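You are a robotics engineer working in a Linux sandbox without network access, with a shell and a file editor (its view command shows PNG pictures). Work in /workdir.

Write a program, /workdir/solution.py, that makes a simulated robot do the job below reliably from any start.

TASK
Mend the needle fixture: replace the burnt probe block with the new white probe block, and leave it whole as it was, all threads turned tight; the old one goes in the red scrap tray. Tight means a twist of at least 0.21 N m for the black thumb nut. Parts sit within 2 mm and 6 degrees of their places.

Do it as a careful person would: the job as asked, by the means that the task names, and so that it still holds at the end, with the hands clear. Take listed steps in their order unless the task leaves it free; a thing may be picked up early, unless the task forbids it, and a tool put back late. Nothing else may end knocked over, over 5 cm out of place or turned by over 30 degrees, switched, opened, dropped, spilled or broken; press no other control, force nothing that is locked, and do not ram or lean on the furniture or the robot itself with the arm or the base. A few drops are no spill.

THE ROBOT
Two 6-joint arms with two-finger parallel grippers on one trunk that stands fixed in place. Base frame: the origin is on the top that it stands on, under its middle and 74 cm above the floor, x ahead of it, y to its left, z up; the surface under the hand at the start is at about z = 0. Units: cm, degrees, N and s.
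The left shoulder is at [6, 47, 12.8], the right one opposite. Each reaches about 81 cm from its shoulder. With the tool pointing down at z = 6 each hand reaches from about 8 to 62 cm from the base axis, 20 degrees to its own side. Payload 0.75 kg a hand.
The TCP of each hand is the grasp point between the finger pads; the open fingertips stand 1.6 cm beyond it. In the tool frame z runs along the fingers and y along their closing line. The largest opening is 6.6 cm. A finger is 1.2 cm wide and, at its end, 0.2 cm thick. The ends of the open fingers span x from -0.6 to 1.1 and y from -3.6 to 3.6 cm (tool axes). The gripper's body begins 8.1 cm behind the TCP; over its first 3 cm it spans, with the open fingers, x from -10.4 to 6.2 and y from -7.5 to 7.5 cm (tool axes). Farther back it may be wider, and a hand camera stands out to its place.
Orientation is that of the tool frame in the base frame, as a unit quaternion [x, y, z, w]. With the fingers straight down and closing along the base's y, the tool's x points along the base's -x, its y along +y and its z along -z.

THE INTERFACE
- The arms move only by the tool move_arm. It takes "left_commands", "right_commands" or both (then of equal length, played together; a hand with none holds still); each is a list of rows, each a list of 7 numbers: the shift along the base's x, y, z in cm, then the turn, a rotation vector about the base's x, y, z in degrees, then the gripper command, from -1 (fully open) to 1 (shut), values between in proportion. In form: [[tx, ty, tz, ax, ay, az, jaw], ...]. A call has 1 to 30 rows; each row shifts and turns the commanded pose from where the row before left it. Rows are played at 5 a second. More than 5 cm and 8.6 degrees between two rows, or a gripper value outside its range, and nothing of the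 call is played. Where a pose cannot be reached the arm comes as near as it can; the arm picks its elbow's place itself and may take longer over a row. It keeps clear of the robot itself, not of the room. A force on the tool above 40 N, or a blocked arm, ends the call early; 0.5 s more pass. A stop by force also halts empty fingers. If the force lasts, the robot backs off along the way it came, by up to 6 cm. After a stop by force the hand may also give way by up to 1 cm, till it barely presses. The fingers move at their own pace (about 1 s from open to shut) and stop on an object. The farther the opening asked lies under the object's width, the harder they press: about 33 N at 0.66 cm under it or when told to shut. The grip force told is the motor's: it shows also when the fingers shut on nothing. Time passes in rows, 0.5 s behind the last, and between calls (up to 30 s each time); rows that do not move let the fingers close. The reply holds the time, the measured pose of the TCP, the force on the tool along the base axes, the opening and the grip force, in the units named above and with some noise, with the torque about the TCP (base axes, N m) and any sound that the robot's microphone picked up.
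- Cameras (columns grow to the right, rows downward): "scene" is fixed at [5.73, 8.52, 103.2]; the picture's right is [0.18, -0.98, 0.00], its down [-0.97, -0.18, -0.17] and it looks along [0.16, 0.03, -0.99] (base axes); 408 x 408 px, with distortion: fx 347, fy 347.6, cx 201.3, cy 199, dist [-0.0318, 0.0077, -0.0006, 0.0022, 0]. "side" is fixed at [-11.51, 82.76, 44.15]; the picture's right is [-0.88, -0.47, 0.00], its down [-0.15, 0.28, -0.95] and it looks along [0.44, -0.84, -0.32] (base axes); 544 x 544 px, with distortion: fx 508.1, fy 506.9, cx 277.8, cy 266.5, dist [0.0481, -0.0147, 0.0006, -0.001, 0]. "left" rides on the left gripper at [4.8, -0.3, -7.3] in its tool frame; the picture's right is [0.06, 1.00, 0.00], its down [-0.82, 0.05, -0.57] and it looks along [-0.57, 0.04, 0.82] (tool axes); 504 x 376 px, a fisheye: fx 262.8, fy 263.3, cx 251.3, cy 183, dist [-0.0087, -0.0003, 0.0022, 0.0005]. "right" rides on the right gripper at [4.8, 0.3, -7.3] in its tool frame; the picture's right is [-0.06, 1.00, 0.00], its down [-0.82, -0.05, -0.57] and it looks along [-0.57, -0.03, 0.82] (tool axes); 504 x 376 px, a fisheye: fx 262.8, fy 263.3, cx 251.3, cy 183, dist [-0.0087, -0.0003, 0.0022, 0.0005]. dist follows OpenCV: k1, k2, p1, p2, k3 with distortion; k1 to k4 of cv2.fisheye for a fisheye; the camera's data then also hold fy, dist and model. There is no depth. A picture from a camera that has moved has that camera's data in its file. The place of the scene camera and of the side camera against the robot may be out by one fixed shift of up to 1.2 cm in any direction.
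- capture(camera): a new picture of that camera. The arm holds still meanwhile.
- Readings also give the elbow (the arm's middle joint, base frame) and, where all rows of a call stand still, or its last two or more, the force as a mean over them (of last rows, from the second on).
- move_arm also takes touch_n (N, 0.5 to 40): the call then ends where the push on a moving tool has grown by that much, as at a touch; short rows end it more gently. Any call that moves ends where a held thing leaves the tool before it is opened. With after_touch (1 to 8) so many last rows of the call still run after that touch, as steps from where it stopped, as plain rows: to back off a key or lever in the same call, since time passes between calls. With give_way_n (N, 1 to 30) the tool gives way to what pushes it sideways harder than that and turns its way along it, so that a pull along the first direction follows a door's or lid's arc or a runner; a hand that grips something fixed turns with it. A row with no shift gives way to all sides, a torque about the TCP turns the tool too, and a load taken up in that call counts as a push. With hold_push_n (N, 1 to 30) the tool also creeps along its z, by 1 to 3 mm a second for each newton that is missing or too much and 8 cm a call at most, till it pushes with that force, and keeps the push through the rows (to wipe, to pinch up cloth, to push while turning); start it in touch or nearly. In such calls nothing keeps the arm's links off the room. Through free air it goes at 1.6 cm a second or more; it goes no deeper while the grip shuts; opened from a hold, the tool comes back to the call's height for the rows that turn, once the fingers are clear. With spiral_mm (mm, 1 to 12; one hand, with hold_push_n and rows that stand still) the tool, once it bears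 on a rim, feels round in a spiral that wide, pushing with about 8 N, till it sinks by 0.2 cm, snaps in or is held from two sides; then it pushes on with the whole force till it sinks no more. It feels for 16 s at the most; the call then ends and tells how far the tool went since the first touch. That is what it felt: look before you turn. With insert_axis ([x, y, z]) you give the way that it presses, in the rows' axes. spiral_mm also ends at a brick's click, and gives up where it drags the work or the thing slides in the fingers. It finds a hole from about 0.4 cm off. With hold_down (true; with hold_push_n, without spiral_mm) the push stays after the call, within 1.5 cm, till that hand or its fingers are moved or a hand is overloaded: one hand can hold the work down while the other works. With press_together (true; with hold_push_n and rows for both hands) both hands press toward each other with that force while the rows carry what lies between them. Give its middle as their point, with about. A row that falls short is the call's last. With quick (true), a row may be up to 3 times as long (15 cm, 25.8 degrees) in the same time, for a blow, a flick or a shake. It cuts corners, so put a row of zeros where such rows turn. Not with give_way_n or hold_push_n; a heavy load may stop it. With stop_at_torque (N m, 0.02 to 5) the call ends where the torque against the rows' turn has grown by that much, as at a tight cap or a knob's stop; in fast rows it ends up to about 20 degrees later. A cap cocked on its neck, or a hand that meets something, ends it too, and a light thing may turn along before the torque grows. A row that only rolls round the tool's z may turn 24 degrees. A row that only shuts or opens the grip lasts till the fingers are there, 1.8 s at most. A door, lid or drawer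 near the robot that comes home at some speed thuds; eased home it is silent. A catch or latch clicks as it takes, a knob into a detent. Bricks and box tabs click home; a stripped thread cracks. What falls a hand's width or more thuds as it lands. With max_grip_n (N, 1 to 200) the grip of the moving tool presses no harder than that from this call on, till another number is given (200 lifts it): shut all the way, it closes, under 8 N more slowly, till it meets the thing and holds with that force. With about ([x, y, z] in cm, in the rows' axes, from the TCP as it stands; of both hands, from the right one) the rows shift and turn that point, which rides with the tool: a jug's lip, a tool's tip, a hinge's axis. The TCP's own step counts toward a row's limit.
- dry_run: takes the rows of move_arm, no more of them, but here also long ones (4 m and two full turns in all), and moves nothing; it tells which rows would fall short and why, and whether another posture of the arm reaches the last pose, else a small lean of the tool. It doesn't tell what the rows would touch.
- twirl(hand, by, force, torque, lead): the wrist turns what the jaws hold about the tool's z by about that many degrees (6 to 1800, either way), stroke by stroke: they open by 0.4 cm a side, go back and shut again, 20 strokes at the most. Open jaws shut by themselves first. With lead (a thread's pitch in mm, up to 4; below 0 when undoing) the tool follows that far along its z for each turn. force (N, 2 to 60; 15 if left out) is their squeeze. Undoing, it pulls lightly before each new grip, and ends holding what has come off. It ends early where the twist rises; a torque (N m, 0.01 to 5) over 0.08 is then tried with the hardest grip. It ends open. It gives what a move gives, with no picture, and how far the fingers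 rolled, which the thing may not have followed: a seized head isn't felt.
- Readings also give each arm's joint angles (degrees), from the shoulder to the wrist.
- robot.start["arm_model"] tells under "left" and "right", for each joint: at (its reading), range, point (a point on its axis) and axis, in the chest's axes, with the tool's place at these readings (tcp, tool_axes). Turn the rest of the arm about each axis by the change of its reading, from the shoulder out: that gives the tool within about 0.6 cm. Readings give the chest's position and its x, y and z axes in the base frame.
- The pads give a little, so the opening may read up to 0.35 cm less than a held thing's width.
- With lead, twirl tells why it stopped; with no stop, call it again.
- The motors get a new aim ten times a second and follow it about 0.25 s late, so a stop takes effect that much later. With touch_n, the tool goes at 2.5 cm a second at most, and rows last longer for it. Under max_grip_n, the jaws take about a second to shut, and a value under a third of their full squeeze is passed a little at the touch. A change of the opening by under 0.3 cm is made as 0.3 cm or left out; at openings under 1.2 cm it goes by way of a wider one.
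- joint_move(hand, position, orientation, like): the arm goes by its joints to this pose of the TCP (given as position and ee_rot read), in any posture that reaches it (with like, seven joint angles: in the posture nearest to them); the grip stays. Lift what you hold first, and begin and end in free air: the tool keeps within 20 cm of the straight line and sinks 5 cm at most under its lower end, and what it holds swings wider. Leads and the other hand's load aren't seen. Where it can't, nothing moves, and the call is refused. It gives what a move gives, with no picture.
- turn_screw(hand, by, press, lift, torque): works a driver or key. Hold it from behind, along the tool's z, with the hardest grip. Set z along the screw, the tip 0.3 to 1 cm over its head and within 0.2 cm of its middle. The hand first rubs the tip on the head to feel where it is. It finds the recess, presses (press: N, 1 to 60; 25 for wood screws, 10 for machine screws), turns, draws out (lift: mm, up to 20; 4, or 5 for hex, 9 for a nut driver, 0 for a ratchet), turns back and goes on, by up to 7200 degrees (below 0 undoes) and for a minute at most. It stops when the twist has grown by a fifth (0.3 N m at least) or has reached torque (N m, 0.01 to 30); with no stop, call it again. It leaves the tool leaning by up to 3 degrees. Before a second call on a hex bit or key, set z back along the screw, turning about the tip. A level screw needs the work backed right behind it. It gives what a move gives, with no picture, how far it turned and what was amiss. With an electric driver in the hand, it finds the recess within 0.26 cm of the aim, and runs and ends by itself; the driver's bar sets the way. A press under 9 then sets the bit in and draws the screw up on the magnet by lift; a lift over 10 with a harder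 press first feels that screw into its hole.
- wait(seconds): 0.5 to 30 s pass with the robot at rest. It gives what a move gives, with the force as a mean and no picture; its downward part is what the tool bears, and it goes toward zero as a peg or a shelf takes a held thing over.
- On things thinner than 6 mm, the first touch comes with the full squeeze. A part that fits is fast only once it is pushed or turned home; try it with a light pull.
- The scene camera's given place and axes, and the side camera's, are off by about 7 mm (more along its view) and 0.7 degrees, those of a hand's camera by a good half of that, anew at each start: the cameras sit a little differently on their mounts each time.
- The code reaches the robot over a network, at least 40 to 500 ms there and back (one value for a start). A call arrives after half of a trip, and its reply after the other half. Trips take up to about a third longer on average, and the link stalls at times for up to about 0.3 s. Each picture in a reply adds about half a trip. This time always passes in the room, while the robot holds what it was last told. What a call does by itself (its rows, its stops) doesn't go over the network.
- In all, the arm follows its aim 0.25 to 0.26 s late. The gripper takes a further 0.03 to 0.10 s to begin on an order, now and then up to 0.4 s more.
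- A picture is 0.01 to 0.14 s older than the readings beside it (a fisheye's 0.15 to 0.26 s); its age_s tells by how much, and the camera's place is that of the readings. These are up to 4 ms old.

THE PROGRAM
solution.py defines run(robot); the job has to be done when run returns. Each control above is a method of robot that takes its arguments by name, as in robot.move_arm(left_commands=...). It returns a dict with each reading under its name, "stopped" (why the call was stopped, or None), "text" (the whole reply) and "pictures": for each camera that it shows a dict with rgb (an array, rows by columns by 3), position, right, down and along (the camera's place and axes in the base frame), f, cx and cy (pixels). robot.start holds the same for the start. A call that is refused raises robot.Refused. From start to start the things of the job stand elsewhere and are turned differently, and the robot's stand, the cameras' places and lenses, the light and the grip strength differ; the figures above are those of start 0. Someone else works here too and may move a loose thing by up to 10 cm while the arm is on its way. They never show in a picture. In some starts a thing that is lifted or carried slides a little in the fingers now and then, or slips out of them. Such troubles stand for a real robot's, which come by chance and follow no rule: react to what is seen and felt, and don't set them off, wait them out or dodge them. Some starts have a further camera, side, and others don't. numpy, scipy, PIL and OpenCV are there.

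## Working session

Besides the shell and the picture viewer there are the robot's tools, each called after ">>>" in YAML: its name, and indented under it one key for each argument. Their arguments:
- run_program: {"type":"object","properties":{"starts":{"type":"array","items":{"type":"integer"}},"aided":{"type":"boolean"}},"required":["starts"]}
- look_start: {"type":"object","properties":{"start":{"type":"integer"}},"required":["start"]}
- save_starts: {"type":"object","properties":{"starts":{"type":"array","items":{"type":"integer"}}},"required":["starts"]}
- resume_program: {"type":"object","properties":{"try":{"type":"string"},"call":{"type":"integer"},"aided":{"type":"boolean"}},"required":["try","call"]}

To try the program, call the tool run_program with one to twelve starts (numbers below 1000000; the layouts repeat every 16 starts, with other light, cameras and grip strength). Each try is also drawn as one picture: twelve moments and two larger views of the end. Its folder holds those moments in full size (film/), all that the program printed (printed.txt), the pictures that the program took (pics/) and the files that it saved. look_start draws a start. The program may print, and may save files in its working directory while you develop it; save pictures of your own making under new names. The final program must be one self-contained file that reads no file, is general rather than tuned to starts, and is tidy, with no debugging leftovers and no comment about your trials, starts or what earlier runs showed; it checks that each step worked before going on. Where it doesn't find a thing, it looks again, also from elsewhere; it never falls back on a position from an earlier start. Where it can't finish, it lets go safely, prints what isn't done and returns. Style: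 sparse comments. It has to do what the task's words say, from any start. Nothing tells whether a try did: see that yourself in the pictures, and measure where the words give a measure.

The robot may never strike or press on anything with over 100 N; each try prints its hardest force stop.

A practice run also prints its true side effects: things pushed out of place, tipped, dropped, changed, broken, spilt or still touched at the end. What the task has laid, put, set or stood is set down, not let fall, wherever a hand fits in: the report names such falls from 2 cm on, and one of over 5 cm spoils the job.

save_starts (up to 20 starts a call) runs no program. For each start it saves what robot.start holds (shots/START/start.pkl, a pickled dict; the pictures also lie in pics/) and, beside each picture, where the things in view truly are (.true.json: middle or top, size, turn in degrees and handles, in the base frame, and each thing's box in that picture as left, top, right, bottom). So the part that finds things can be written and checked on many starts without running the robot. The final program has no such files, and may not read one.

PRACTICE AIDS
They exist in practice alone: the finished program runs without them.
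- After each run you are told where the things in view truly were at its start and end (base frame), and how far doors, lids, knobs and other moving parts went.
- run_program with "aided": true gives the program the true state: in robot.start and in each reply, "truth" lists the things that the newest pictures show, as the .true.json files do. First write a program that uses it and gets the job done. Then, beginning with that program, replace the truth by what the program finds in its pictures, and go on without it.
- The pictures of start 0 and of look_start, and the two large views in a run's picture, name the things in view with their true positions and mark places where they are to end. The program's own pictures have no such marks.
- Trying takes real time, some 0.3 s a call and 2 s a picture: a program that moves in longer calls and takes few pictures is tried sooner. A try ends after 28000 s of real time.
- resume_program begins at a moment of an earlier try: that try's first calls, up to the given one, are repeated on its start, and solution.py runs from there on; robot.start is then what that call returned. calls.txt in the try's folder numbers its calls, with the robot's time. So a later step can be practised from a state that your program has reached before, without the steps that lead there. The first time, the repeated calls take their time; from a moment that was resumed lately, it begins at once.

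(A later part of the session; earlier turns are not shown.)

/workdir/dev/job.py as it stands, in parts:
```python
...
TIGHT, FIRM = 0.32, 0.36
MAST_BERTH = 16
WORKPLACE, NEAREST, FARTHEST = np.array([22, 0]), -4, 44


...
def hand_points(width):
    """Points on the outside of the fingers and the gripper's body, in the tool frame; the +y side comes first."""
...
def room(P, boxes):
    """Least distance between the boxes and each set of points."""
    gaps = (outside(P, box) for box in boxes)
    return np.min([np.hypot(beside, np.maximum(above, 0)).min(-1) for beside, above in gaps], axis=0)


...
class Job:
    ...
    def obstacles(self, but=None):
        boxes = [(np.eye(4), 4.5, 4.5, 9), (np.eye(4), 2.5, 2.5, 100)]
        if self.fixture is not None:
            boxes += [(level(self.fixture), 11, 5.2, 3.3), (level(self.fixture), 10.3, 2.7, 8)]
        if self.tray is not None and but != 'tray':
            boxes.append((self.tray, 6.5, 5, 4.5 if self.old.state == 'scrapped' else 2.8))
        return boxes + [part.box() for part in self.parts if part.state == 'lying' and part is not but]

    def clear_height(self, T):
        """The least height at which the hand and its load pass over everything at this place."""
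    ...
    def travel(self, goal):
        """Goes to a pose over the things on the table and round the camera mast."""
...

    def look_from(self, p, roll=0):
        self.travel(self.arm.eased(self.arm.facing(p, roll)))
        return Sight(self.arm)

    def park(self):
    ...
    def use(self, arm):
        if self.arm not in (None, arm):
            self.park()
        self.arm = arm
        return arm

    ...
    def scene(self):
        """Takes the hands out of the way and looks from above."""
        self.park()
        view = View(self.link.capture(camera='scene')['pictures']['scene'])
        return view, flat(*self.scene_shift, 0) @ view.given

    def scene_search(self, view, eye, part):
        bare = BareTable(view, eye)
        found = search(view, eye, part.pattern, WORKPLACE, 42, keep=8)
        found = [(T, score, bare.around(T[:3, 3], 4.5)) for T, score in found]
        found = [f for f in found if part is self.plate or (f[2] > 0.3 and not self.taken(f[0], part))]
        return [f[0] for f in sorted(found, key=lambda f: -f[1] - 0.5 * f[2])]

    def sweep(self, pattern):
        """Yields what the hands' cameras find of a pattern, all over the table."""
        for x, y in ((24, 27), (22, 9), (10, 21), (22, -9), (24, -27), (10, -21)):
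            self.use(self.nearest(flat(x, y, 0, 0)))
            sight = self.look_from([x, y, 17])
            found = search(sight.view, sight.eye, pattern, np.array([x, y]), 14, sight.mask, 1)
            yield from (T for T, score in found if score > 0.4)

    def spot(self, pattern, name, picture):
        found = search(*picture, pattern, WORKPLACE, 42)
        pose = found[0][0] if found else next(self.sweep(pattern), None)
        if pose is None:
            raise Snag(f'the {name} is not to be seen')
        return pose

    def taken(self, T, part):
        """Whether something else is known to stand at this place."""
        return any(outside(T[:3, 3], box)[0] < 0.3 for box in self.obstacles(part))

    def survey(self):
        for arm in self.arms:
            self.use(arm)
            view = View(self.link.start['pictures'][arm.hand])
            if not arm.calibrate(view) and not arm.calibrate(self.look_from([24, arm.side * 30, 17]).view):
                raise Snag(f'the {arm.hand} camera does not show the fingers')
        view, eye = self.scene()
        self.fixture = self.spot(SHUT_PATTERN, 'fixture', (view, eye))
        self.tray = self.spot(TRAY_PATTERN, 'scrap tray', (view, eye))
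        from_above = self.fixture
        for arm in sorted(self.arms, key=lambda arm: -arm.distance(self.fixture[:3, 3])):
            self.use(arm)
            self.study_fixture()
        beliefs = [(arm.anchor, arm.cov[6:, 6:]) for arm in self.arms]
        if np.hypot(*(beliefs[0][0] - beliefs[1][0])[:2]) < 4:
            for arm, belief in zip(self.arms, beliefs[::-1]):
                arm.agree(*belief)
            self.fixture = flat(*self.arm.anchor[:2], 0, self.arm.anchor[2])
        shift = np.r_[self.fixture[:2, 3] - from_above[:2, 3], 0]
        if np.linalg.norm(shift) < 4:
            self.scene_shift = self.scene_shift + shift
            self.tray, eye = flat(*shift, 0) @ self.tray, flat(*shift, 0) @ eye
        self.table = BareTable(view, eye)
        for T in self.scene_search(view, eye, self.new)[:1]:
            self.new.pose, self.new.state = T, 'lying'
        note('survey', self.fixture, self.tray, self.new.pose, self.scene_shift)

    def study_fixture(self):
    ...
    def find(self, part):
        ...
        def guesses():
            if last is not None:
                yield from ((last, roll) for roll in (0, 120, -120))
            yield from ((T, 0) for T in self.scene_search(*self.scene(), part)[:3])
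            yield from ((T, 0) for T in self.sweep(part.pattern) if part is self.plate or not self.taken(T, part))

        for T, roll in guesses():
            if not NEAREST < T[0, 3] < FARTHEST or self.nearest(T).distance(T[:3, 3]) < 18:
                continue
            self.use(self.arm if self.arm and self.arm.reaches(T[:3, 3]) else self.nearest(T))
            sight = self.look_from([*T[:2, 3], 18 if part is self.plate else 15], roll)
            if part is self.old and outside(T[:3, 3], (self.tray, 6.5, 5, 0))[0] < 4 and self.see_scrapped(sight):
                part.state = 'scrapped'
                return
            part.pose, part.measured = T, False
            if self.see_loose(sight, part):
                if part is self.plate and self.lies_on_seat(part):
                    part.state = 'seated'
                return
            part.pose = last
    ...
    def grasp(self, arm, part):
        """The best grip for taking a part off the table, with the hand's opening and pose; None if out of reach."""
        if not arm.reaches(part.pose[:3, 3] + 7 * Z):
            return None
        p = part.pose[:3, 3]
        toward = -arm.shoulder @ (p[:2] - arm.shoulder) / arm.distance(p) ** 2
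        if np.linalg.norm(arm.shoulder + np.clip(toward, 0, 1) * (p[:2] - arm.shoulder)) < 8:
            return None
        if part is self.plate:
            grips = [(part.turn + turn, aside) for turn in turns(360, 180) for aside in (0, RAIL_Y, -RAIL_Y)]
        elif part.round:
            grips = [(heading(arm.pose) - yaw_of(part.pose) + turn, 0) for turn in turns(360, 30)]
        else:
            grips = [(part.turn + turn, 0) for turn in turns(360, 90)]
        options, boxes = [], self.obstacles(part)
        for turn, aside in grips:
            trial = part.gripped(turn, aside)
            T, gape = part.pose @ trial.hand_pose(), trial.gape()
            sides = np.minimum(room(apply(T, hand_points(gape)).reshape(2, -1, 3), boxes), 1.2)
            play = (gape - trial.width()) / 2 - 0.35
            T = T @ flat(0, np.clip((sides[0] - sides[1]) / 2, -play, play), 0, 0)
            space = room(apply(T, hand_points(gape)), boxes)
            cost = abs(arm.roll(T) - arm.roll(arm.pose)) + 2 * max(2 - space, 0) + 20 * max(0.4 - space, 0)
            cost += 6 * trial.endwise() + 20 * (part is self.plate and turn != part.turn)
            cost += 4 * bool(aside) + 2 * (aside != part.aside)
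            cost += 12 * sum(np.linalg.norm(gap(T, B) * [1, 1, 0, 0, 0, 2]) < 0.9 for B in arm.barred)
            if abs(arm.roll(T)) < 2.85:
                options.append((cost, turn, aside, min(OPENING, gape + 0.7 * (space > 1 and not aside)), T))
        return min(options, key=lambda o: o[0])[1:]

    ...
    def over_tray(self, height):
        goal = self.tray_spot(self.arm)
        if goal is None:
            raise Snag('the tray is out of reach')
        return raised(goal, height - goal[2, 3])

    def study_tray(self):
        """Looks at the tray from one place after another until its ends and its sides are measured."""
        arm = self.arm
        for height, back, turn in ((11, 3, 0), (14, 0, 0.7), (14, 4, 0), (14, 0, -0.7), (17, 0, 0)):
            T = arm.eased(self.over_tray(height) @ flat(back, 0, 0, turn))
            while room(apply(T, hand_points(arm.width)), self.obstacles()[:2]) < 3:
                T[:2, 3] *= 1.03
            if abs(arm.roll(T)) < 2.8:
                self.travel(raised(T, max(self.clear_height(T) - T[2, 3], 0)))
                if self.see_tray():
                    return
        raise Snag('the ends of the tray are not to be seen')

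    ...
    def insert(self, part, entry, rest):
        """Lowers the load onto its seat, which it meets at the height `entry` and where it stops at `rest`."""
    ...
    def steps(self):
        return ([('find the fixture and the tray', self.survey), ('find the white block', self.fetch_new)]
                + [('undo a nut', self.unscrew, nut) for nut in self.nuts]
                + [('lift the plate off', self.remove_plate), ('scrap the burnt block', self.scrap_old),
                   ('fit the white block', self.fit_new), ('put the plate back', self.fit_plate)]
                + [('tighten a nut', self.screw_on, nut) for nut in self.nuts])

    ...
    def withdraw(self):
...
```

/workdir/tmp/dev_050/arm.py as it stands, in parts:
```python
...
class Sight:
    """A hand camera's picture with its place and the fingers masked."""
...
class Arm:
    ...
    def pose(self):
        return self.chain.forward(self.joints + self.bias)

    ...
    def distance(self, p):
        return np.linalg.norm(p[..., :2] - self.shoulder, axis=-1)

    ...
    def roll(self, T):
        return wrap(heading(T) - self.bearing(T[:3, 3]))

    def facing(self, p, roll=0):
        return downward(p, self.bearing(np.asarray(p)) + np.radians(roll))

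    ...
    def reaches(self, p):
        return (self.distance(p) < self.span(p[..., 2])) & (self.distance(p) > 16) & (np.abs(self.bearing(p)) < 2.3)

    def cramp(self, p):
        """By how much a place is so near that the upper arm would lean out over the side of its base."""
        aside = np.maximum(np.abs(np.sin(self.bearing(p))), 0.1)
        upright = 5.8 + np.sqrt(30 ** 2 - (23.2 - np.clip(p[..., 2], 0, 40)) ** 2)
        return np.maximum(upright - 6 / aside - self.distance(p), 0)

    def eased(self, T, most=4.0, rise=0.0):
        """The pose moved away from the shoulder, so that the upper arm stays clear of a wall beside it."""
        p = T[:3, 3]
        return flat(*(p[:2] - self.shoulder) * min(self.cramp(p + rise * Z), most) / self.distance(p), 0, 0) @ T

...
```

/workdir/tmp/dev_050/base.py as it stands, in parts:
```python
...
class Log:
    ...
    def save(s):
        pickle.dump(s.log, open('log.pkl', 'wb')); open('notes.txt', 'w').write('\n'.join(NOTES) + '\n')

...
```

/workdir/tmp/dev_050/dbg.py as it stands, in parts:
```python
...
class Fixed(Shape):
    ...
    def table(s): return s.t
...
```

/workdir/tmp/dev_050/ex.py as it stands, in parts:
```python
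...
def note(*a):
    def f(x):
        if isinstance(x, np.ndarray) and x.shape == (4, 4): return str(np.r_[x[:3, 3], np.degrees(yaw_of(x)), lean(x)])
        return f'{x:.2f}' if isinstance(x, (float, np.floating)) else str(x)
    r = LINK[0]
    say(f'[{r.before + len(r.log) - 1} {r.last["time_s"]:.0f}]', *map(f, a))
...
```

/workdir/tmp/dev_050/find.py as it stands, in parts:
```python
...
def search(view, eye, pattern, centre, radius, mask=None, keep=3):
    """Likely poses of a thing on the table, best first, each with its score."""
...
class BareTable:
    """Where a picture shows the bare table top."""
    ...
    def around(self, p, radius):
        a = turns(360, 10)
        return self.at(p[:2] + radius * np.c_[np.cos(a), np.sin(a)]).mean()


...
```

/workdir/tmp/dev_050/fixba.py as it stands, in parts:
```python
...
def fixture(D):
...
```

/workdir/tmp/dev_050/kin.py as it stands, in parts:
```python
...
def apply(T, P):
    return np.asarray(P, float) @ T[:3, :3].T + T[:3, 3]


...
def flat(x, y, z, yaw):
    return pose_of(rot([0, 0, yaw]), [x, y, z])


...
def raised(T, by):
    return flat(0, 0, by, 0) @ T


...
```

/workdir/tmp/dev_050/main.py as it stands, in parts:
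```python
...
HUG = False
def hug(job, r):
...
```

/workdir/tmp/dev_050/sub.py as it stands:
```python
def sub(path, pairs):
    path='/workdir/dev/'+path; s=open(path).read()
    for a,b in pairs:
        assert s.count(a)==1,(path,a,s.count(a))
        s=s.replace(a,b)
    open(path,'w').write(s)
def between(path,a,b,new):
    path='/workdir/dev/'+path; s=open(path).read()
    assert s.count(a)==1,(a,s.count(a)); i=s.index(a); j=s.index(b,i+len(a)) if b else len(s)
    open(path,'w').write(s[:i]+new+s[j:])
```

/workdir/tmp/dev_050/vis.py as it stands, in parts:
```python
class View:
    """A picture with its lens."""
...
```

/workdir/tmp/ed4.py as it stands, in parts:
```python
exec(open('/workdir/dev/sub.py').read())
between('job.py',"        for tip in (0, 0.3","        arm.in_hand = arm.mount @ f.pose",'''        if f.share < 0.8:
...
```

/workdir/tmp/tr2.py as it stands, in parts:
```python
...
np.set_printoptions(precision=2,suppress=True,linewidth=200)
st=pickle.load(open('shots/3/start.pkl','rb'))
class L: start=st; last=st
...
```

View /workdir/tmp/a.png

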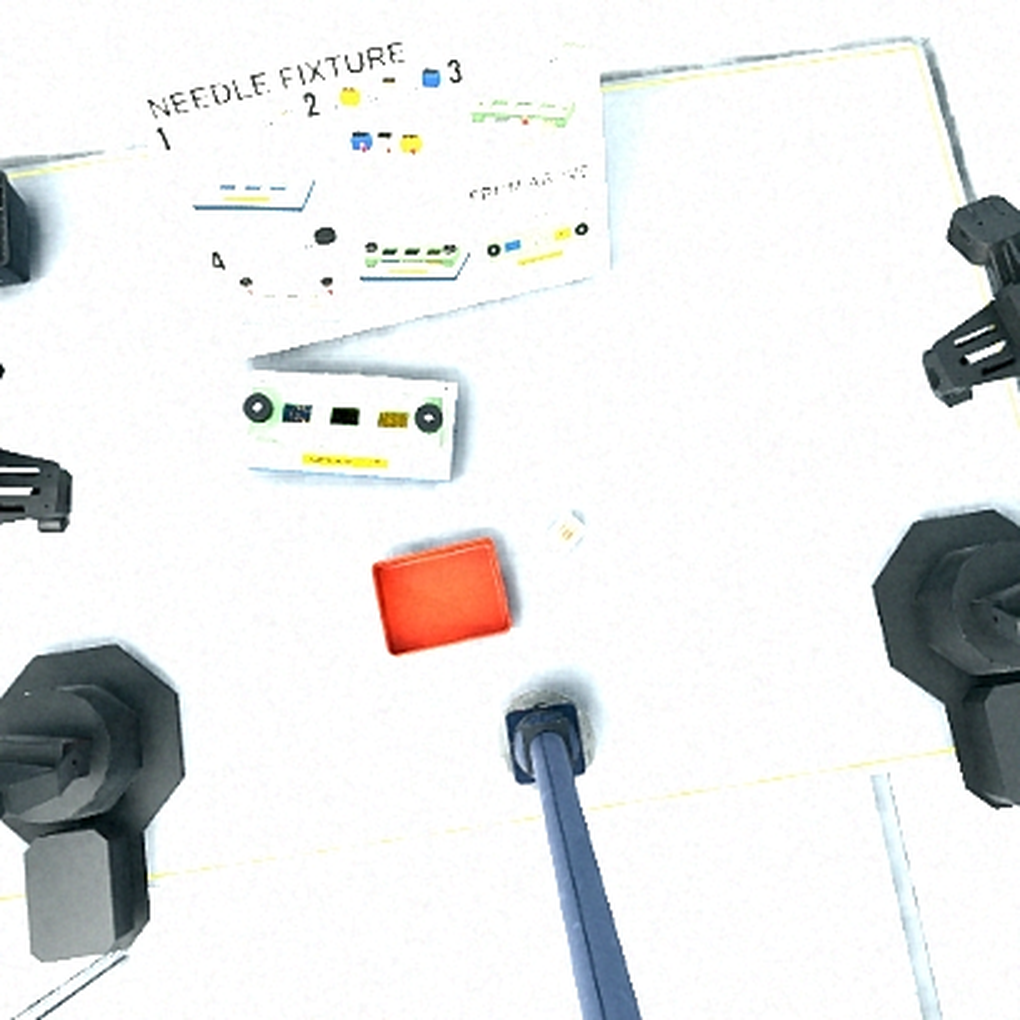

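```bash
cd /workdir; grep -n "class View" -A32 dev/vis.py | head -60; cat runs/052_start264/pics/004_scene.json; cat > tmp/ws1.py <<'E'
import sys,pickle,importlib,glob,json,re,os
sys.path.insert(0,'/workdir/tmp')
S=importlib.import_module(sys.argv[1])
import numpy as np
from PIL import Image
np.set_printoptions(precision=2,suppress=True,linewidth=200)
def load(f):
    d=json.load(open(f[:-4]+'.json')); d['rgb']=np.array(Image.open(f).convert('RGB')); return d
W={}
for s in range(16):
    d=json.load(open(f'shots/{s}/pics/000_scene.true.json'))
    L=d if isinstance(d,list) else d.get('things',d)
    W[s]={t['name']:t for t in L}
seen={}
for r in sorted(glob.glob('runs/*_start*')):
    n=int(r.split('start')[1]); fs=[f for f in sorted(glob.glob(r+'/pics/0*_scene.png')) if 0<int(os.path.basename(f)[:3])<9]
    if fs and int(r[5:8])>=25: seen[n]=fs[0]
if __name__=='__main__':
    print(len(seen))
    med=sorted((float(np.median(load(f)['rgb'][...,1])),float((load(f)['rgb'].min(-1)>245).mean()),n) for n,f in seen.items())
    print([ (int(a),round(b,2),n) for a,b,n in med[-16:]]); print([ (int(a),n) for a,b,n in med[:8]])
E
python3 tmp/ws1.py final_d
```

```text
1:class View:
2-    """A picture with its lens."""
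3-
4-    def __init__(self, pic):
5-        self.rgb = np.asarray(pic['rgb'], np.float32)
6-        self.soft = cv2.GaussianBlur(self.rgb, (0, 0), 0.6)
7-        self.f = np.array([pic['f'], pic.get('fy', pic['f'])])
8-        self.c = np.array([pic['cx'], pic['cy']])
9-        self.k = np.r_[pic.get('dist', []), np.zeros(5)]
10-        self.fisheye = pic.get('model') == 'fisheye'
11-        axes = np.array([pic['right'], pic['down'], pic['along']]).T
12-        self.given = pose_of(Rot.from_matrix(axes).as_matrix(), pic['position'])
13-        self.size = np.array(self.rgb.shape[1::-1])
14-
15-    def project(self, P):
16-        xy, z, k = P[..., :2], P[..., 2], self.k
17-        if self.fisheye:
18-            r = np.maximum(np.linalg.norm(xy, axis=-1), 1e-9)
19-            a = np.arctan2(r, z)
20-            s = a * a
21-            uv = xy * (a * (1 + s * (k[0] + s * (k[1] + s * (k[2] + s * k[3])))) / r)[..., None]
22-        else:
23-            x, y = np.moveaxis(np.clip(xy / np.maximum(z, 1e-3)[..., None], -1.5, 1.5), -1, 0)
24-            s = x * x + y * y
25-            g = 1 + s * (k[0] + s * (k[1] + s * k[4]))
26-            uv = np.stack([x * g + 2 * k[2] * x * y + k[3] * (s + 2 * x * x),
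27-                           y * g + 2 * k[3] * x * y + k[2] * (s + 2 * y * y)], -1)
28-        return uv * self.f + self.c
29-
30-    def inside(self, uv, margin=3):
31-        ok = np.all((uv > margin) & (uv < self.size - 1 - margin), -1)
32-        if self.fisheye:
33-            ok &= np.linalg.norm(uv - self.c, axis=-1) < 1.0 * self.f[0]
{"position": [5.96, 2.84, 97.04], "right": [-0.1444, -0.9895, 0.0], "down": [-0.9695, 0.1415, -0.2003], "along": [0.1982, -0.0289, -0.9797], "f": 365.1, "cx": 201.3, "cy": 199.0, "fy": 365.7, "dist": [-0.0318, 0.0077, -0.0006, 0.0022, 0], "model": "radial", "age_s": 0.118}183
[(169, 0.0, 186), (169, 0.0, 188), (169, 0.05, 183), (170, 0.08, 244), (171, 0.04, 154), (172, 0.0, 197), (174, 0.07, 83), (175, 0.05, 111), (175, 0.07, 140), (176, 0.0, 204), (180, 0.0, 190), (181, 0.07, 82), (182, 0.06, 259), (193, 0.11, 130), (196, 0.11, 113), (254, 0.81, 264)]
[(101, 128), (103, 5), (116, 100), (116, 176), (118, 223), (118, 237), (119, 248), (120, 187)]
```

```bash
cd /workdir; python3 -c "
from PIL import Image
W=Image.new('RGB',(1008,752))
for i,n in enumerate(['007_right','009_right','013_left','016_left']): W.paste(Image.open(f'runs/052_start264/pics/{n}.png').convert('RGB'),(i%2*504,i//2*376))
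W.save('tmp/a.png')"
```

```text
(no output)
```

View /workdir/tmp/a.png

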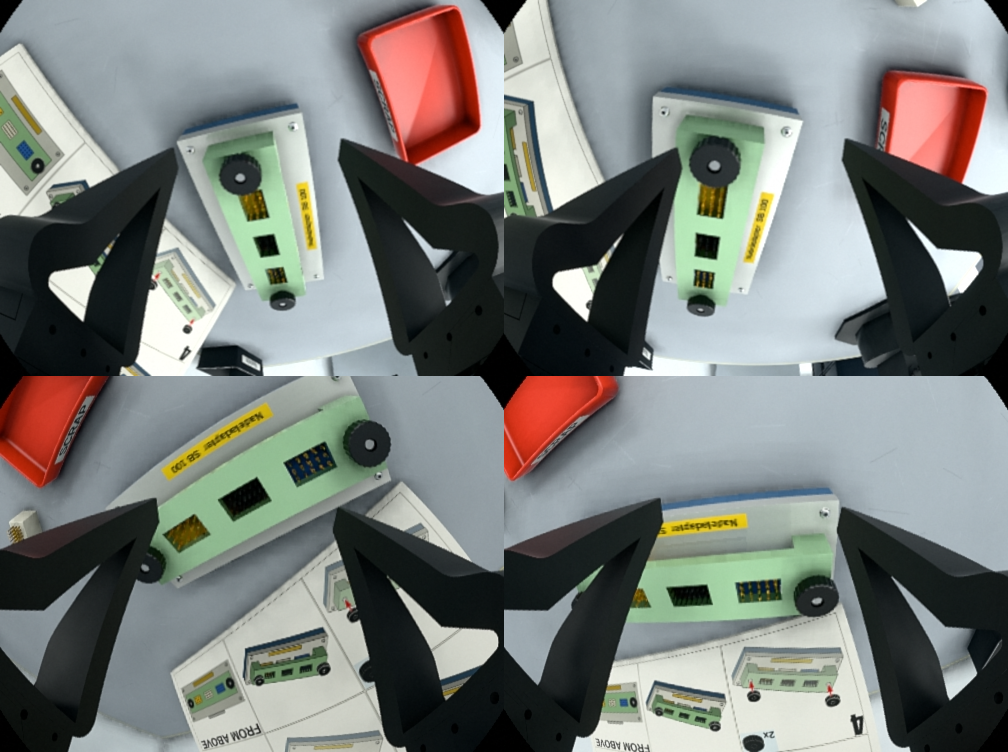

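```bash
cd /workdir; cat > tmp/ws2.py <<'E'
import sys; sys.argv=['','final_d']
exec(open('tmp/ws1.py').read().replace("__name__=='__main__'","False"))
out=Image.new('RGB',(408*4,408*2))
for i,n in enumerate([264,113,128,5]):
    f=seen[n]; a=Image.open(os.path.dirname(f)+'/000_scene.png').convert('RGB'); b=Image.open(f).convert('RGB')
    out.paste(a,(408*i,0)); out.paste(b,(408*i,408))
    print(n,np.mean(a),np.mean(b),np.median(a),np.median(b))
out.save('tmp/a.png')
E
python3 tmp/ws2.py
```

```text
264 218.41412557670128 230.7910238850442 254.0 254.0
113 176.61197015570934 182.2855792643855 200.0 197.0
128 98.68666097975138 98.70642901768551 101.0 100.0
5 101.77503043701141 104.16198497372805 105.0 104.0
```

View /workdir/tmp/a.png

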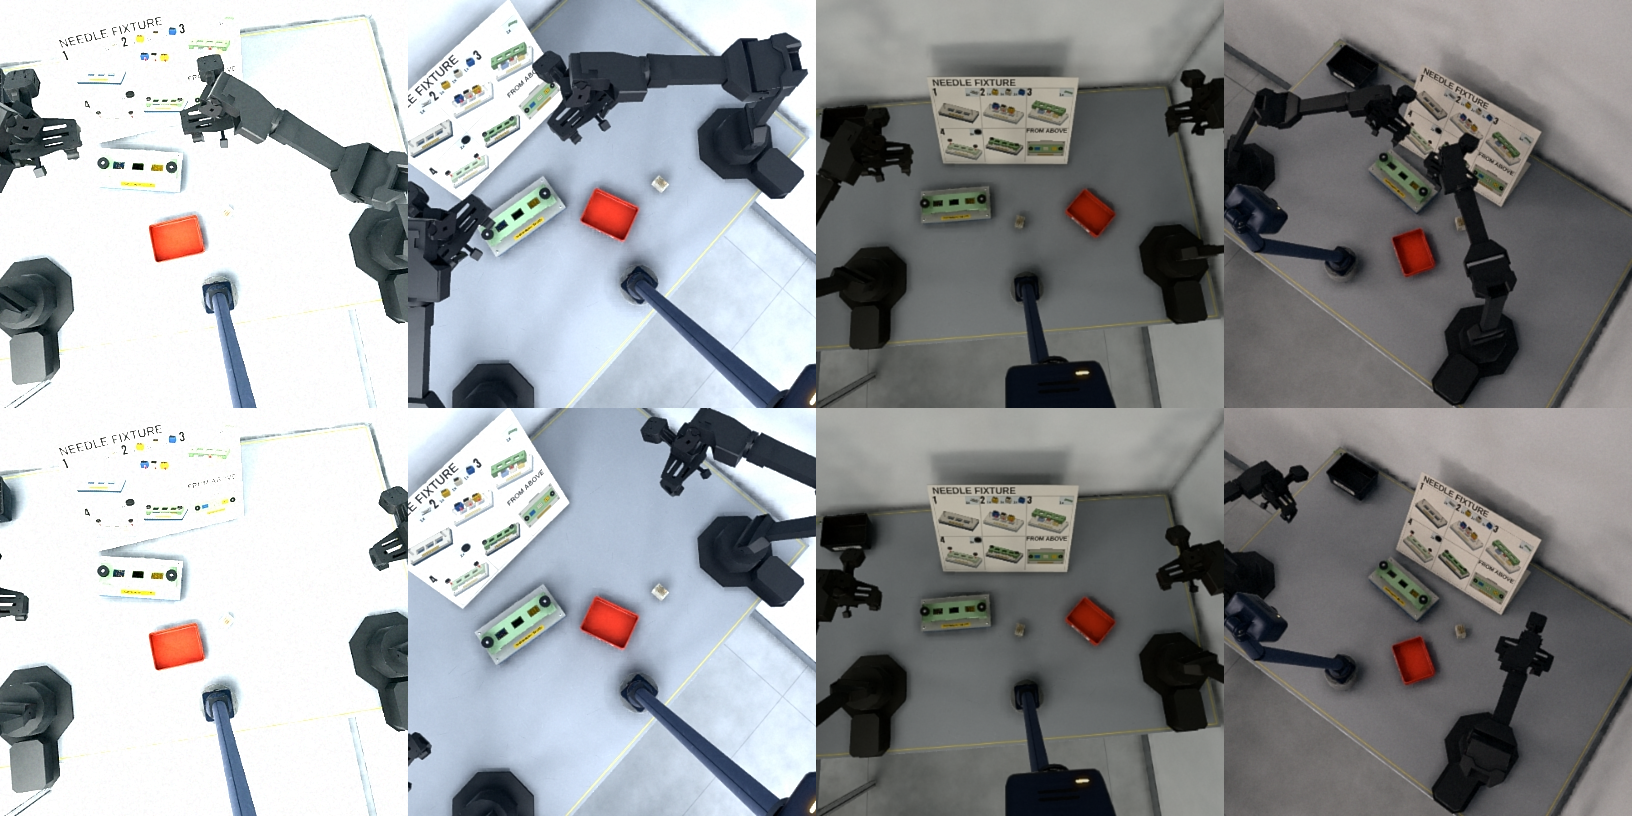

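```bash
cd /workdir; cat > tmp/ws3.py <<'E'
import sys; sys.argv=['','final_d']
exec(open('tmp/ws1.py').read().replace("__name__=='__main__'","False"))
rows=[]
for n,f in seen.items():
    d=os.path.dirname(f)
    for h in ('left','right'):
        fs=sorted(glob.glob(d+f'/pics/0*_{h}.png'))[1:3]
        if fs:
            a=np.array([np.array(Image.open(x).convert('RGB')) for x in fs])[:,20:130,150:350]
            rows.append((round(float((a.min(-1)>245).mean()),2),int(np.median(a)),n,h))
print(sorted(rows,key=lambda r:r[1])[-10:]); print(sorted(rows,key=lambda r:r[1])[:6])
side=[(int(np.median(np.array(Image.open(os.path.dirname(f)+'/pics/000_side.png' if False else os.path.dirname(f)+'/000_side.png')))),n) for n,f in seen.items() if os.path.exists(os.path.dirname(f)+'/000_side.png')]
print(len(side),sorted(side)[-6:])
E
sed -i "s|d+f'/pics/0|d+f'/0|" tmp/ws3.py; python3 tmp/ws3.py
cat > tmp/ws4.py <<'E'
import sys
exec(open('tmp/ws1.py').read().replace("__name__=='__main__'","False"))
from multiprocessing import Pool
st=pickle.load(open('shots/3/start.pkl','rb'))
class L: start=st; last=st
def one(n):
    job=S.Job(L); v=S.View(load(seen[n])); eye=v.given; w=W[n%16]
    fx=S.search(v,eye,S.SHUT_PATTERN,S.WORKPLACE,42); tr=S.search(v,eye,S.TRAY_PATTERN,S.WORKPLACE,42)
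    job.fixture,job.tray=fx[0][0],tr[0][0]
    bare=S.BareTable(v,eye)
    c=[(T[:2,3],s,bare.around(T[:3,3],4.5)) for T,s in S.search(v,eye,S.WHITE_PATTERN,S.WORKPLACE,42,keep=8) if not job.taken(T,job.new)]
    c=sorted([x for x in c if x[2]>0.3],key=lambda f:-f[1]-0.5*f[2])
    return n,c,fx[0][1],[x[1] for x in fx[1:2]],job.fixture[:2,3]
WH={}
for s in range(16):
    for k in (s,s+16,s+32):
        d=json.load(open(f'shots/{k}/pics/000_scene.true.json')); LL=d if isinstance(d,list) else d.get('things',d)
        for t in LL:
            if 'white' in t['name']: WH[s]=np.array(t['centre'][:2])
with Pool(8) as p: R=p.map(one,sorted(seen))
good=[]
for n,c,fs,f2,fp in R:
    if n%16 not in WH: continue
    ok=[np.linalg.norm(x[0]-WH[n%16])<4.5 for x in c]
    if ok[:1]==[True]: good.append(c[0][1])
    if ok[:1]!=[True] or fs<0.7: print(n,'fixture',round(float(fs),2),np.round(f2,2),fp,'white',WH[n%16],[(x[0].round(0),round(float(x[1]),2),round(float(x[2]),2)) for x in c[:4]])
print(len(good),np.percentile(good,[0,2,10,50]))
E
nproc; time python3 tmp/ws4.py final_d
```

```text
[(0.0, 198, 110, 'left'), (0.0, 199, 214, 'left'), (0.0, 200, 259, 'left'), (0.0, 201, 120, 'left'), (0.0, 202, 119, 'left'), (0.0, 205, 195, 'left'), (0.0, 211, 123, 'left'), (0.0, 218, 261, 'left'), (0.01, 221, 82, 'left'), (0.01, 221, 154, 'left')]
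[(0.0, 91, 260, 'right'), (0.0, 104, 164, 'right'), (0.0, 107, 100, 'right'), (0.0, 107, 162, 'right'), (0.0, 108, 161, 'right'), (0.0, 108, 194, 'right')]
183 [(175, 163), (176, 175), (186, 195), (189, 154), (190, 88), (192, 205)]
2
264 fixture 0.28 [] [36.75 14.75] white [20.4 -5.5] [(array([ 54., -11.]), 0.56, 0.78), (array([32., 18.]), 0.55, 0.47), (array([53.,  4.]), 0.37, 0.64)]
182 [0.4  0.53 0.65 0.73]
real	7m15.175s
user	13m54.445s
sys	0m18.345s
```

```bash
cd /workdir; sed -n 1,3p dev/find.py; sed -n 16,71p dev/find.py; cat dev/main.py | head -120; grep -n "STUD_X" dev/parts.py | head -2
```

```text
CELL = 0.25


    uv = view.project(Q)
    seen = view.inside(uv, 1) & (Q[..., 2] > 1)
    if mask is not None:
        seen &= view.sample(uv, mask) == 0
    return colours(view, uv), seen, P


def ramp(x, low, high):
    return np.clip((x - low) / (high - low), 0, 1)


def green(c):
    return ramp(np.minimum(c[..., 1] - c[..., 0], c[..., 1] - c[..., 2]), 0.03, 0.1)


def red(c):
    return ramp(c[..., 0] - c[..., 1], 0.5, 0.9)


def yellow(c):
    return ramp(c[..., :2].min(-1) - c[..., 2], 0.4, 0.9)


def blue(c):
    return ramp(c[..., 2] - c[..., 0], 0.4, 0.9)


def cream(c):
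    return ramp(c[..., :2].min(-1) - c[..., 2], 0.03, 0.2) * ramp(c[..., 1], -0.7, -0.4) * (1 - red(c))


def dark(c):
    return ramp(-c[..., 1], 0.2, 0.6) * (1 - red(c))


def brown(c):
    return ramp(c[..., 0] - c[..., 2], 0.15, 0.45) * ramp(-c[..., 1], -0.2, 0.1) * (1 - red(c))


def black(c):
    return ramp(-c.max(-1), 0.2, 0.7)


def unlike_table(c):
    return np.maximum(ramp(np.abs(c.mean(-1) + 0.08), 0.25, 0.6), ramp(np.ptp(c, axis=-1), 0.1, 0.25))


def stencil(boxes, yaw, reach):
    """Mean over the first box, less the ones that follow; a box is x, y and its half sizes."""
    steps = np.arange(-round(reach / CELL), round(reach / CELL) + 1) * CELL
    P = np.stack(np.meshgrid(steps, steps), -1) @ rot([0, 0, yaw])[:2, :2]
    inside = [np.all(np.abs(P - b[:2]) <= b[2:], -1) for b in np.array(boxes, float)]
    k = (inside[0] & ~np.any(inside[1:], 0)).astype(np.float32)
    return k / k.sum()


RESUME = None
AIDED = True
DROPS = False
CROWD = False
SLIPS = None
def slips(job, r):
    rng = np.random.default_rng(int(abs(r.start['right_position'][0] * 1000 + r.start['left_position'][1] * 77777)))
    names = SLIPS
    plan = {n: int(rng.integers(*names[n])) for n in names}
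    plain = Arm.follow
    step = [None]
    for name in ('unscrew', 'remove_plate', 'scrap_old', 'fit_new', 'fit_plate', 'screw_on'):
        def wrap_(name):
            f = getattr(Job, name)
            def g(self, *a):
                step[0] = name
                return f(self, *a)
            setattr(Job, name, g)
        wrap_(name)
    def follow(self, path, *a, **o):
        if self.held and step[0] in plan:
            plan[step[0]] -= 1
            if plan[step[0]] < 0:
                del plan[step[0]]
                plain(self, path[:int(rng.integers(1, len(path) + 1))])
                held, self.held = self.held, None
                note('DROPPED', held.name, self.pose)
                self.grip(self.width + 0.9)
                if self.pose[2, 3] - held.hold < 8: self.move(raised(self.pose, 4))
                self.grip(0)
                self.held = held
                truth(self)
                raise Snag('test slip')
        return plain(self, path, *a, **o)
    Arm.follow = follow
def crowd(job, r):
    global turns
    rng = np.random.default_rng(int(abs(r.start['right_position'][0] * 1000 + r.start['left_position'][1] * 77777)))
    orig = turns
    def shove(self, part):
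        global turns
        arm = self.nearest(self.fixture)
        self.take(part, arm); self.put(self.free_spot(part, [arm]))
        turns = lambda a, b: orig(360, 180) if (a, b) == (360, 90) else orig(a, b)
        part.turn = np.pi / 2
        try: self.pick(part)
        finally: turns = orig
        g = rng.choice([0.4, 0.7, 1.0, 1.4]); x = rng.uniform(-7, 7)
        spots = [self.fixture @ flat(x, k * (6.5 + g), 0, a) for k in (-1, 1) for a in (0, np.pi)]
        spot = min(spots, key=lambda T: np.linalg.norm(T[:2, 3]) + abs(arm.roll(T @ inv(arm.in_hand))))
        note('CROWD', part.name, g, spot)
        self.put(spot)
        self.park()
    todo = {'old', 'new'}
    a, b = Job.scrap_old, Job.fit_new
    def scrap_old(self):
        if 'old' in todo:
            todo.remove('old'); self.take_out(self.old, 2.7); shove(self, self.old)
        a(self)
    def fit_new(self):
        if 'new' in todo:
            todo.remove('new'); shove(self, self.new)
        b(self)
    Job.scrap_old, Job.fit_new = scrap_old, fit_new
COCK = False
def cock(job, r):
    rng = np.random.default_rng(int(abs(r.start['right_position'][0] * 1000 + r.start['left_position'][1] * 77777)))
    def drop(self, part, rise, off):
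        arm = self.arm
        d = rng.uniform(-1, 1, 2) * off
        arm.settle(self.fixture @ flat(d[0], d[1], 0, 0) @ inv(self.fixture) @ self.seat_goal(part, rise), 0.1, 0.2, 1, 3)
        arm.held = None
        note('DROPPED', part.name, d, arm.pose)
        arm.grip(arm.width + 0.9); arm.move(raised(arm.pose, 4)); arm.grip(0)
        arm.held = part
        truth(arm)
        raise Snag('test slip')
    todo = {job.nuts[0], job.old, job.new, 'nut on'}
    a, b = Job.lift_out, Job.insert
    def lift_out(self, part, by):
        a(self, part, by)
        if part in todo and part is not self.new:
            todo.remove(part); drop(self, part, 2.0 if part.round else 2.4, 0.1 if part.round else 0.7)
    def insert(self, part, entry, rest):
        key = 'nut on' if part.round else part
        if key in todo:
            todo.remove(key); drop(self, part, 2.0 if part.round else 2.4, 0.1 if part.round else 0.7)
        b(self, part, entry, rest)
    Job.lift_out, Job.insert = lift_out, insert
def drops(job, r):
    rng = np.random.default_rng(int(abs(r.start['right_position'][0] * 1000 + r.start['left_position'][1] * 77777)))
    left = [2]
    plain = Job.insert
    def insert(self, part, entry, rest):
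        if part is self.plate and left[0]:
            left[0] -= 1
            d = rng.uniform(-1, 1, 3) * [1.5, 6, 0.2] * (1 if left[0] else 0.2)
            self.travel(self.fixture @ flat(d[0], d[1], 0, d[2]) @ inv(self.fixture) @ self.seat_goal(part, 5))
            self.arm.grip(6.6); self.arm.grip(6.6); self.arm.move(raised(self.arm.pose, 4)); self.arm.grip(0)
            note('DROPPED', d)
            raise Snag('test drop')
        return plain(self, part, entry, rest)
    Job.insert = insert
HUG = False
def hug(job, r):
    rng = np.random.default_rng(int(abs(r.start['right_position'][0] * 1000 + r.start['left_position'][1] * 77777)))
    a = Job.fit_plate
    todo = [1]
    def fit_plate(self):
        if todo:
            todo.pop()
            part, arm = self.plate, self.nearest(self.fixture)
            self.bring_near(part, arm); self.use(arm)
            g = Job.grasp
            best = None
            for _ in range(400):
                a_, gp, x = rng.choice([0, 0.25, -0.25, 0.1]), rng.choice([0.15, 0.3, 0.5]), rng.uniform(-10, 10)
                k = rng.choice([-1, 1])
                for y in np.arange(7.5, 14, 0.05):
                    T = self.fixture @ flat(x, k * y, 0, a_)
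4:STUD_X, STUD_TOP = 8.8, 7.0
40:        s.ring(k * STUD_X, 0, top, BORE, DARK, count=16)
```

```bash
cd /workdir; sed -n 120,200p dev/main.py; python3 - <<'E'
exec(open('/workdir/dev/sub.py').read())
sub('arm.py',[("""    def cramp(self, p):""","""    def gets_to(self, p):
        \"\"\"Whether the hand reaches this place on the table with the arm clear of the camera mast.\"\"\"
        way = p[:2] - self.shoulder
        nearest = self.shoulder + np.clip(-self.shoulder @ way / (way @ way), 0, 1) * way
        return self.reaches(p + 7 * Z) and np.linalg.norm(nearest) > 8

    def cramp(self, p):""")])
sub('job.py',[
("""    def look_from(self, p, roll=0):
        self.travel(self.arm.eased(self.arm.facing(p, roll)))
        return Sight(self.arm)
""","""    def viewpoint(self, T):
        \"\"\"The pose moved clear of the camera mast and of the things on the table.\"\"\"
        T = self.arm.eased(T)
        away = np.arctan2(T[1, 3], T[0, 3])
        while room(apply(T, hand_points(self.arm.width)), self.obstacles()[:2]) < 3:
            T = flat(0.4 * np.cos(away), 0.4 * np.sin(away), 0, 0) @ T
        return raised(T, max(self.clear_height(T) - T[2, 3], 0))

    def look_from(self, p, roll=0):
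        self.travel(self.viewpoint(self.arm.facing(p, roll)))
        return Sight(self.arm)
"""),
("""    def scene_search(self, view, eye, part):
        bare = BareTable(view, eye)
""","""    def scene_search(self, part):
        view, eye = self.scene()
        if np.median(view.rgb) > WASHED_OUT:
            return []
        bare = BareTable(view, eye)
"""),
("""        for x, y in ((24, 27), (22, 9), (10, 21), (22, -9), (24, -27), (10, -21)):
            self.use(self.nearest(flat(x, y, 0, 0)))
            sight = self.look_from([x, y, 17])
            found = search(sight.view, sight.eye, pattern, np.array([x, y]), 14, sight.mask, 1)
            yield from (T for T, score in found if score > 0.4)
""","""        for roll in (0, 90, -90):
            for x, y in ((24, 9), (24, 27), (10, 21), (24, -9), (24, -27), (10, -21)):
                self.use(self.nearest(flat(x, y, 0, 0)))
                sight = self.look_from([x, y, 17], roll)
                found = search(sight.view, sight.eye, pattern, np.array([x, y]), 17, sight.mask)
                note('sweep', x, y, roll, [(T[:2, 3], score) for T, score in found])
                yield from (T for T, score in found if score > 0.45)
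"""),
("""        pose = found[0][0] if found else next(self.sweep(pattern), None)
""","""        pose = found[0][0] if found and found[0][1] > 0.5 else next(self.sweep(pattern), None)
"""),
("""        for T in self.scene_search(view, eye, self.new)[:1]:
            self.new.pose, self.new.state = T, 'lying'
        note('survey', self.fixture, self.tray, self.new.pose, self.scene_shift)
""","""        note('survey', self.fixture, self.tray, self.scene_shift)
"""),
("self.scene_search(*self.scene(), part)[:3]","self.scene_search(part)[:3]"),
("""            self.use(self.arm if self.arm and self.arm.reaches(T[:3, 3]) else self.nearest(T))
            sight = self.look_from([*T[:2, 3], 18 if part is self.plate else 15], roll)
""","""            self.use(self.arm if self.arm and self.arm.gets_to(T[:3, 3]) else self.nearest(T))
            sight = self.look_from([min(T[0, 3], self.fixture[0, 3] + 5), T[1, 3], 18 if part is self.plate else 15], roll)
"""),
("""        if not arm.reaches(part.pose[:3, 3] + 7 * Z):
            return None
        p = part.pose[:3, 3]
        toward = -arm.shoulder @ (p[:2] - arm.shoulder) / arm.distance(p) ** 2
        if np.linalg.norm(arm.shoulder + np.clip(toward, 0, 1) * (p[:2] - arm.shoulder)) < 8:
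            return None
""","""        if not arm.gets_to(part.pose[:3, 3]):
            return None
"""),
("""            T = arm.eased(self.over_tray(height) @ flat(back, 0, 0, turn))
            while room(apply(T, hand_points(arm.width)), self.obstacles()[:2]) < 3:
                T[:2, 3] *= 1.03
            if abs(arm.roll(T)) < 2.8:
                self.travel(raised(T, max(self.clear_height(T) - T[2, 3], 0)))
""","""            T = self.viewpoint(self.over_tray(height) @ flat(back, 0, 0, turn))
            if abs(arm.roll(T)) < 2.8:
                self.travel(T)
"""),
("""MAST_BERTH = 16
""","""MAST_BERTH = 16
WASHED_OUT = 235
"""),
])
E
```

```text
                    T = self.fixture @ flat(x, k * y, 0, a_)
                    P = apply(T, [[u, v, 0] for u in np.arange(-10, 10.1, 0.2) for v in (-2.7, 2.7)])
                    if room(P, self.obstacles(part)[2:4]) > gp: break
                mid = room(apply(T, [[u, v, 0] for u in (-1, 0, 1) for v in (-2.7, 2.7)]), self.obstacles(part)[2:4])
                if T[0, 3] < self.fixture[0, 3] and room(P, self.obstacles(part)[:2] + self.obstacles(part)[4:]) > 0.8 and mid < 0.8 and arm.reaches(T[:3, 3] + 8 * Z):
                    best = T, k; break
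            if best:
                T, k = best
                if abs(wrap(yaw_of(T) - yaw_of(part.pose))) > 1.57: T, k = T @ flat(0, 0, 0, np.pi), -k
                def only(self, arm, part):
                    gr = Part.gripped
                    Part.gripped = lambda s, t, _: gr(s, t, k * RAIL_Y)
                    try: o = g(self, arm, part)
                    finally: Part.gripped = gr
                    return o[0], k * RAIL_Y, RAIL_WIDTH + 1.2, o[3]
                Job.grasp = only
                try: self.pick(part)
                finally: Job.grasp = g
                note('HUG', gp, mid, T, arm.width)
                self.put(T)
                self.park(); part.aside = 0.0
            else: note('HUG none')
        a(self)
    Job.fit_plate = fit_plate
def run(robot):
    r = LINK[0] = Log(robot)
    try:
        first = 0
        if RESUME:
            job, first, r.before = r.restore('/workdir/runs/' + RESUME + '.pkl')
            s0 = r.start; r.start = pickle.load(open(f'/workdir/shots/0/start.pkl', 'rb')); fresh = Job(r); r.start = s0
            for a, b in zip(job.parts, fresh.parts):
                for k, v in vars(b).items():
                    if k not in ('pose', 'turn', 'state', 'measured', 'home') or not hasattr(a, k): setattr(a, k, v)
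            for a in job.arms: a.barred = []
            for k, v in vars(fresh).items():
                if not hasattr(job, k): setattr(job, k, v)
            r.start = dict(r.start, truth=[]) if AIDED else r.start
        else:
            job = Job(r)
        if DROPS: drops(job, r)
        if CROWD: crowd(job, r)
        if COCK: cock(job, r)
        if HUG: hug(job, r)
        if SLIPS: slips(job, r)
        for i, (name, step, *args) in list(enumerate(job.steps()))[first:]:
            note('=====', name)
            if not job.attempt(step, *args):
                print('NOT DONE', name); job.withdraw(); return
            r.mark(str(i + 1), (job, i + 1, r.before + len(r.log) - 1))
        job.withdraw(); print('ALL DONE')
    finally:
        r.save()
```

```bash
cd /workdir; python3 - <<'E'
exec(open('/workdir/dev/sub.py').read())
sub('job.py',[("""            sight = self.look_from([min(T[0, 3], self.fixture[0, 3] + 5), T[1, 3], 18 if part is self.plate else 15], roll)
""","""            ahead = min(T[0, 3], self.fixture[0, 3] + 5)
            sight = self.look_from([ahead, T[1, 3], 18 if part is self.plate else 15], roll)
""")])
sub('main.py',[("""def run(robot):
""","""WASH = False
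STOP = 99
def wash(job, r):
    rng = np.random.default_rng(int(abs(r.start['right_position'][0] * 1000 + r.start['left_position'][1] * 77777)))
    level_ = rng.choice([225, 245, 280, 330, 380])
    plain = r.capture
    def capture(camera):
        out = plain(camera=camera)
        if camera == 'scene':
            a = np.asarray(out['pictures']['scene']['rgb'], float)
            out['pictures']['scene']['rgb'] = np.clip(a * level_ / np.median(a), 0, 255).astype(np.uint8)
        return out
    r.capture = capture
    print('wash', level_)
def run(robot):
"""),("""        if HUG: hug(job, r)
""","""        if HUG: hug(job, r)
        if WASH: wash(job, r)
"""),("list(enumerate(job.steps()))[first:]","list(enumerate(job.steps()))[first:STOP]"),
("""        job.withdraw(); print('ALL DONE')""","""        job.withdraw(); print('ALL DONE', job.new.pose[:2, 3].round(1), job.tray[:2, 3].round(1), job.fixture[:2, 3].round(1))""")])
E
./mk.sh; sed -i 's/^WASH = False/WASH = True/; s/^STOP = 99/STOP = 2/' solution.py; grep -n "def capture" -A8 dev/base.py
```

```text
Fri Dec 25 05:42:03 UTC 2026
```

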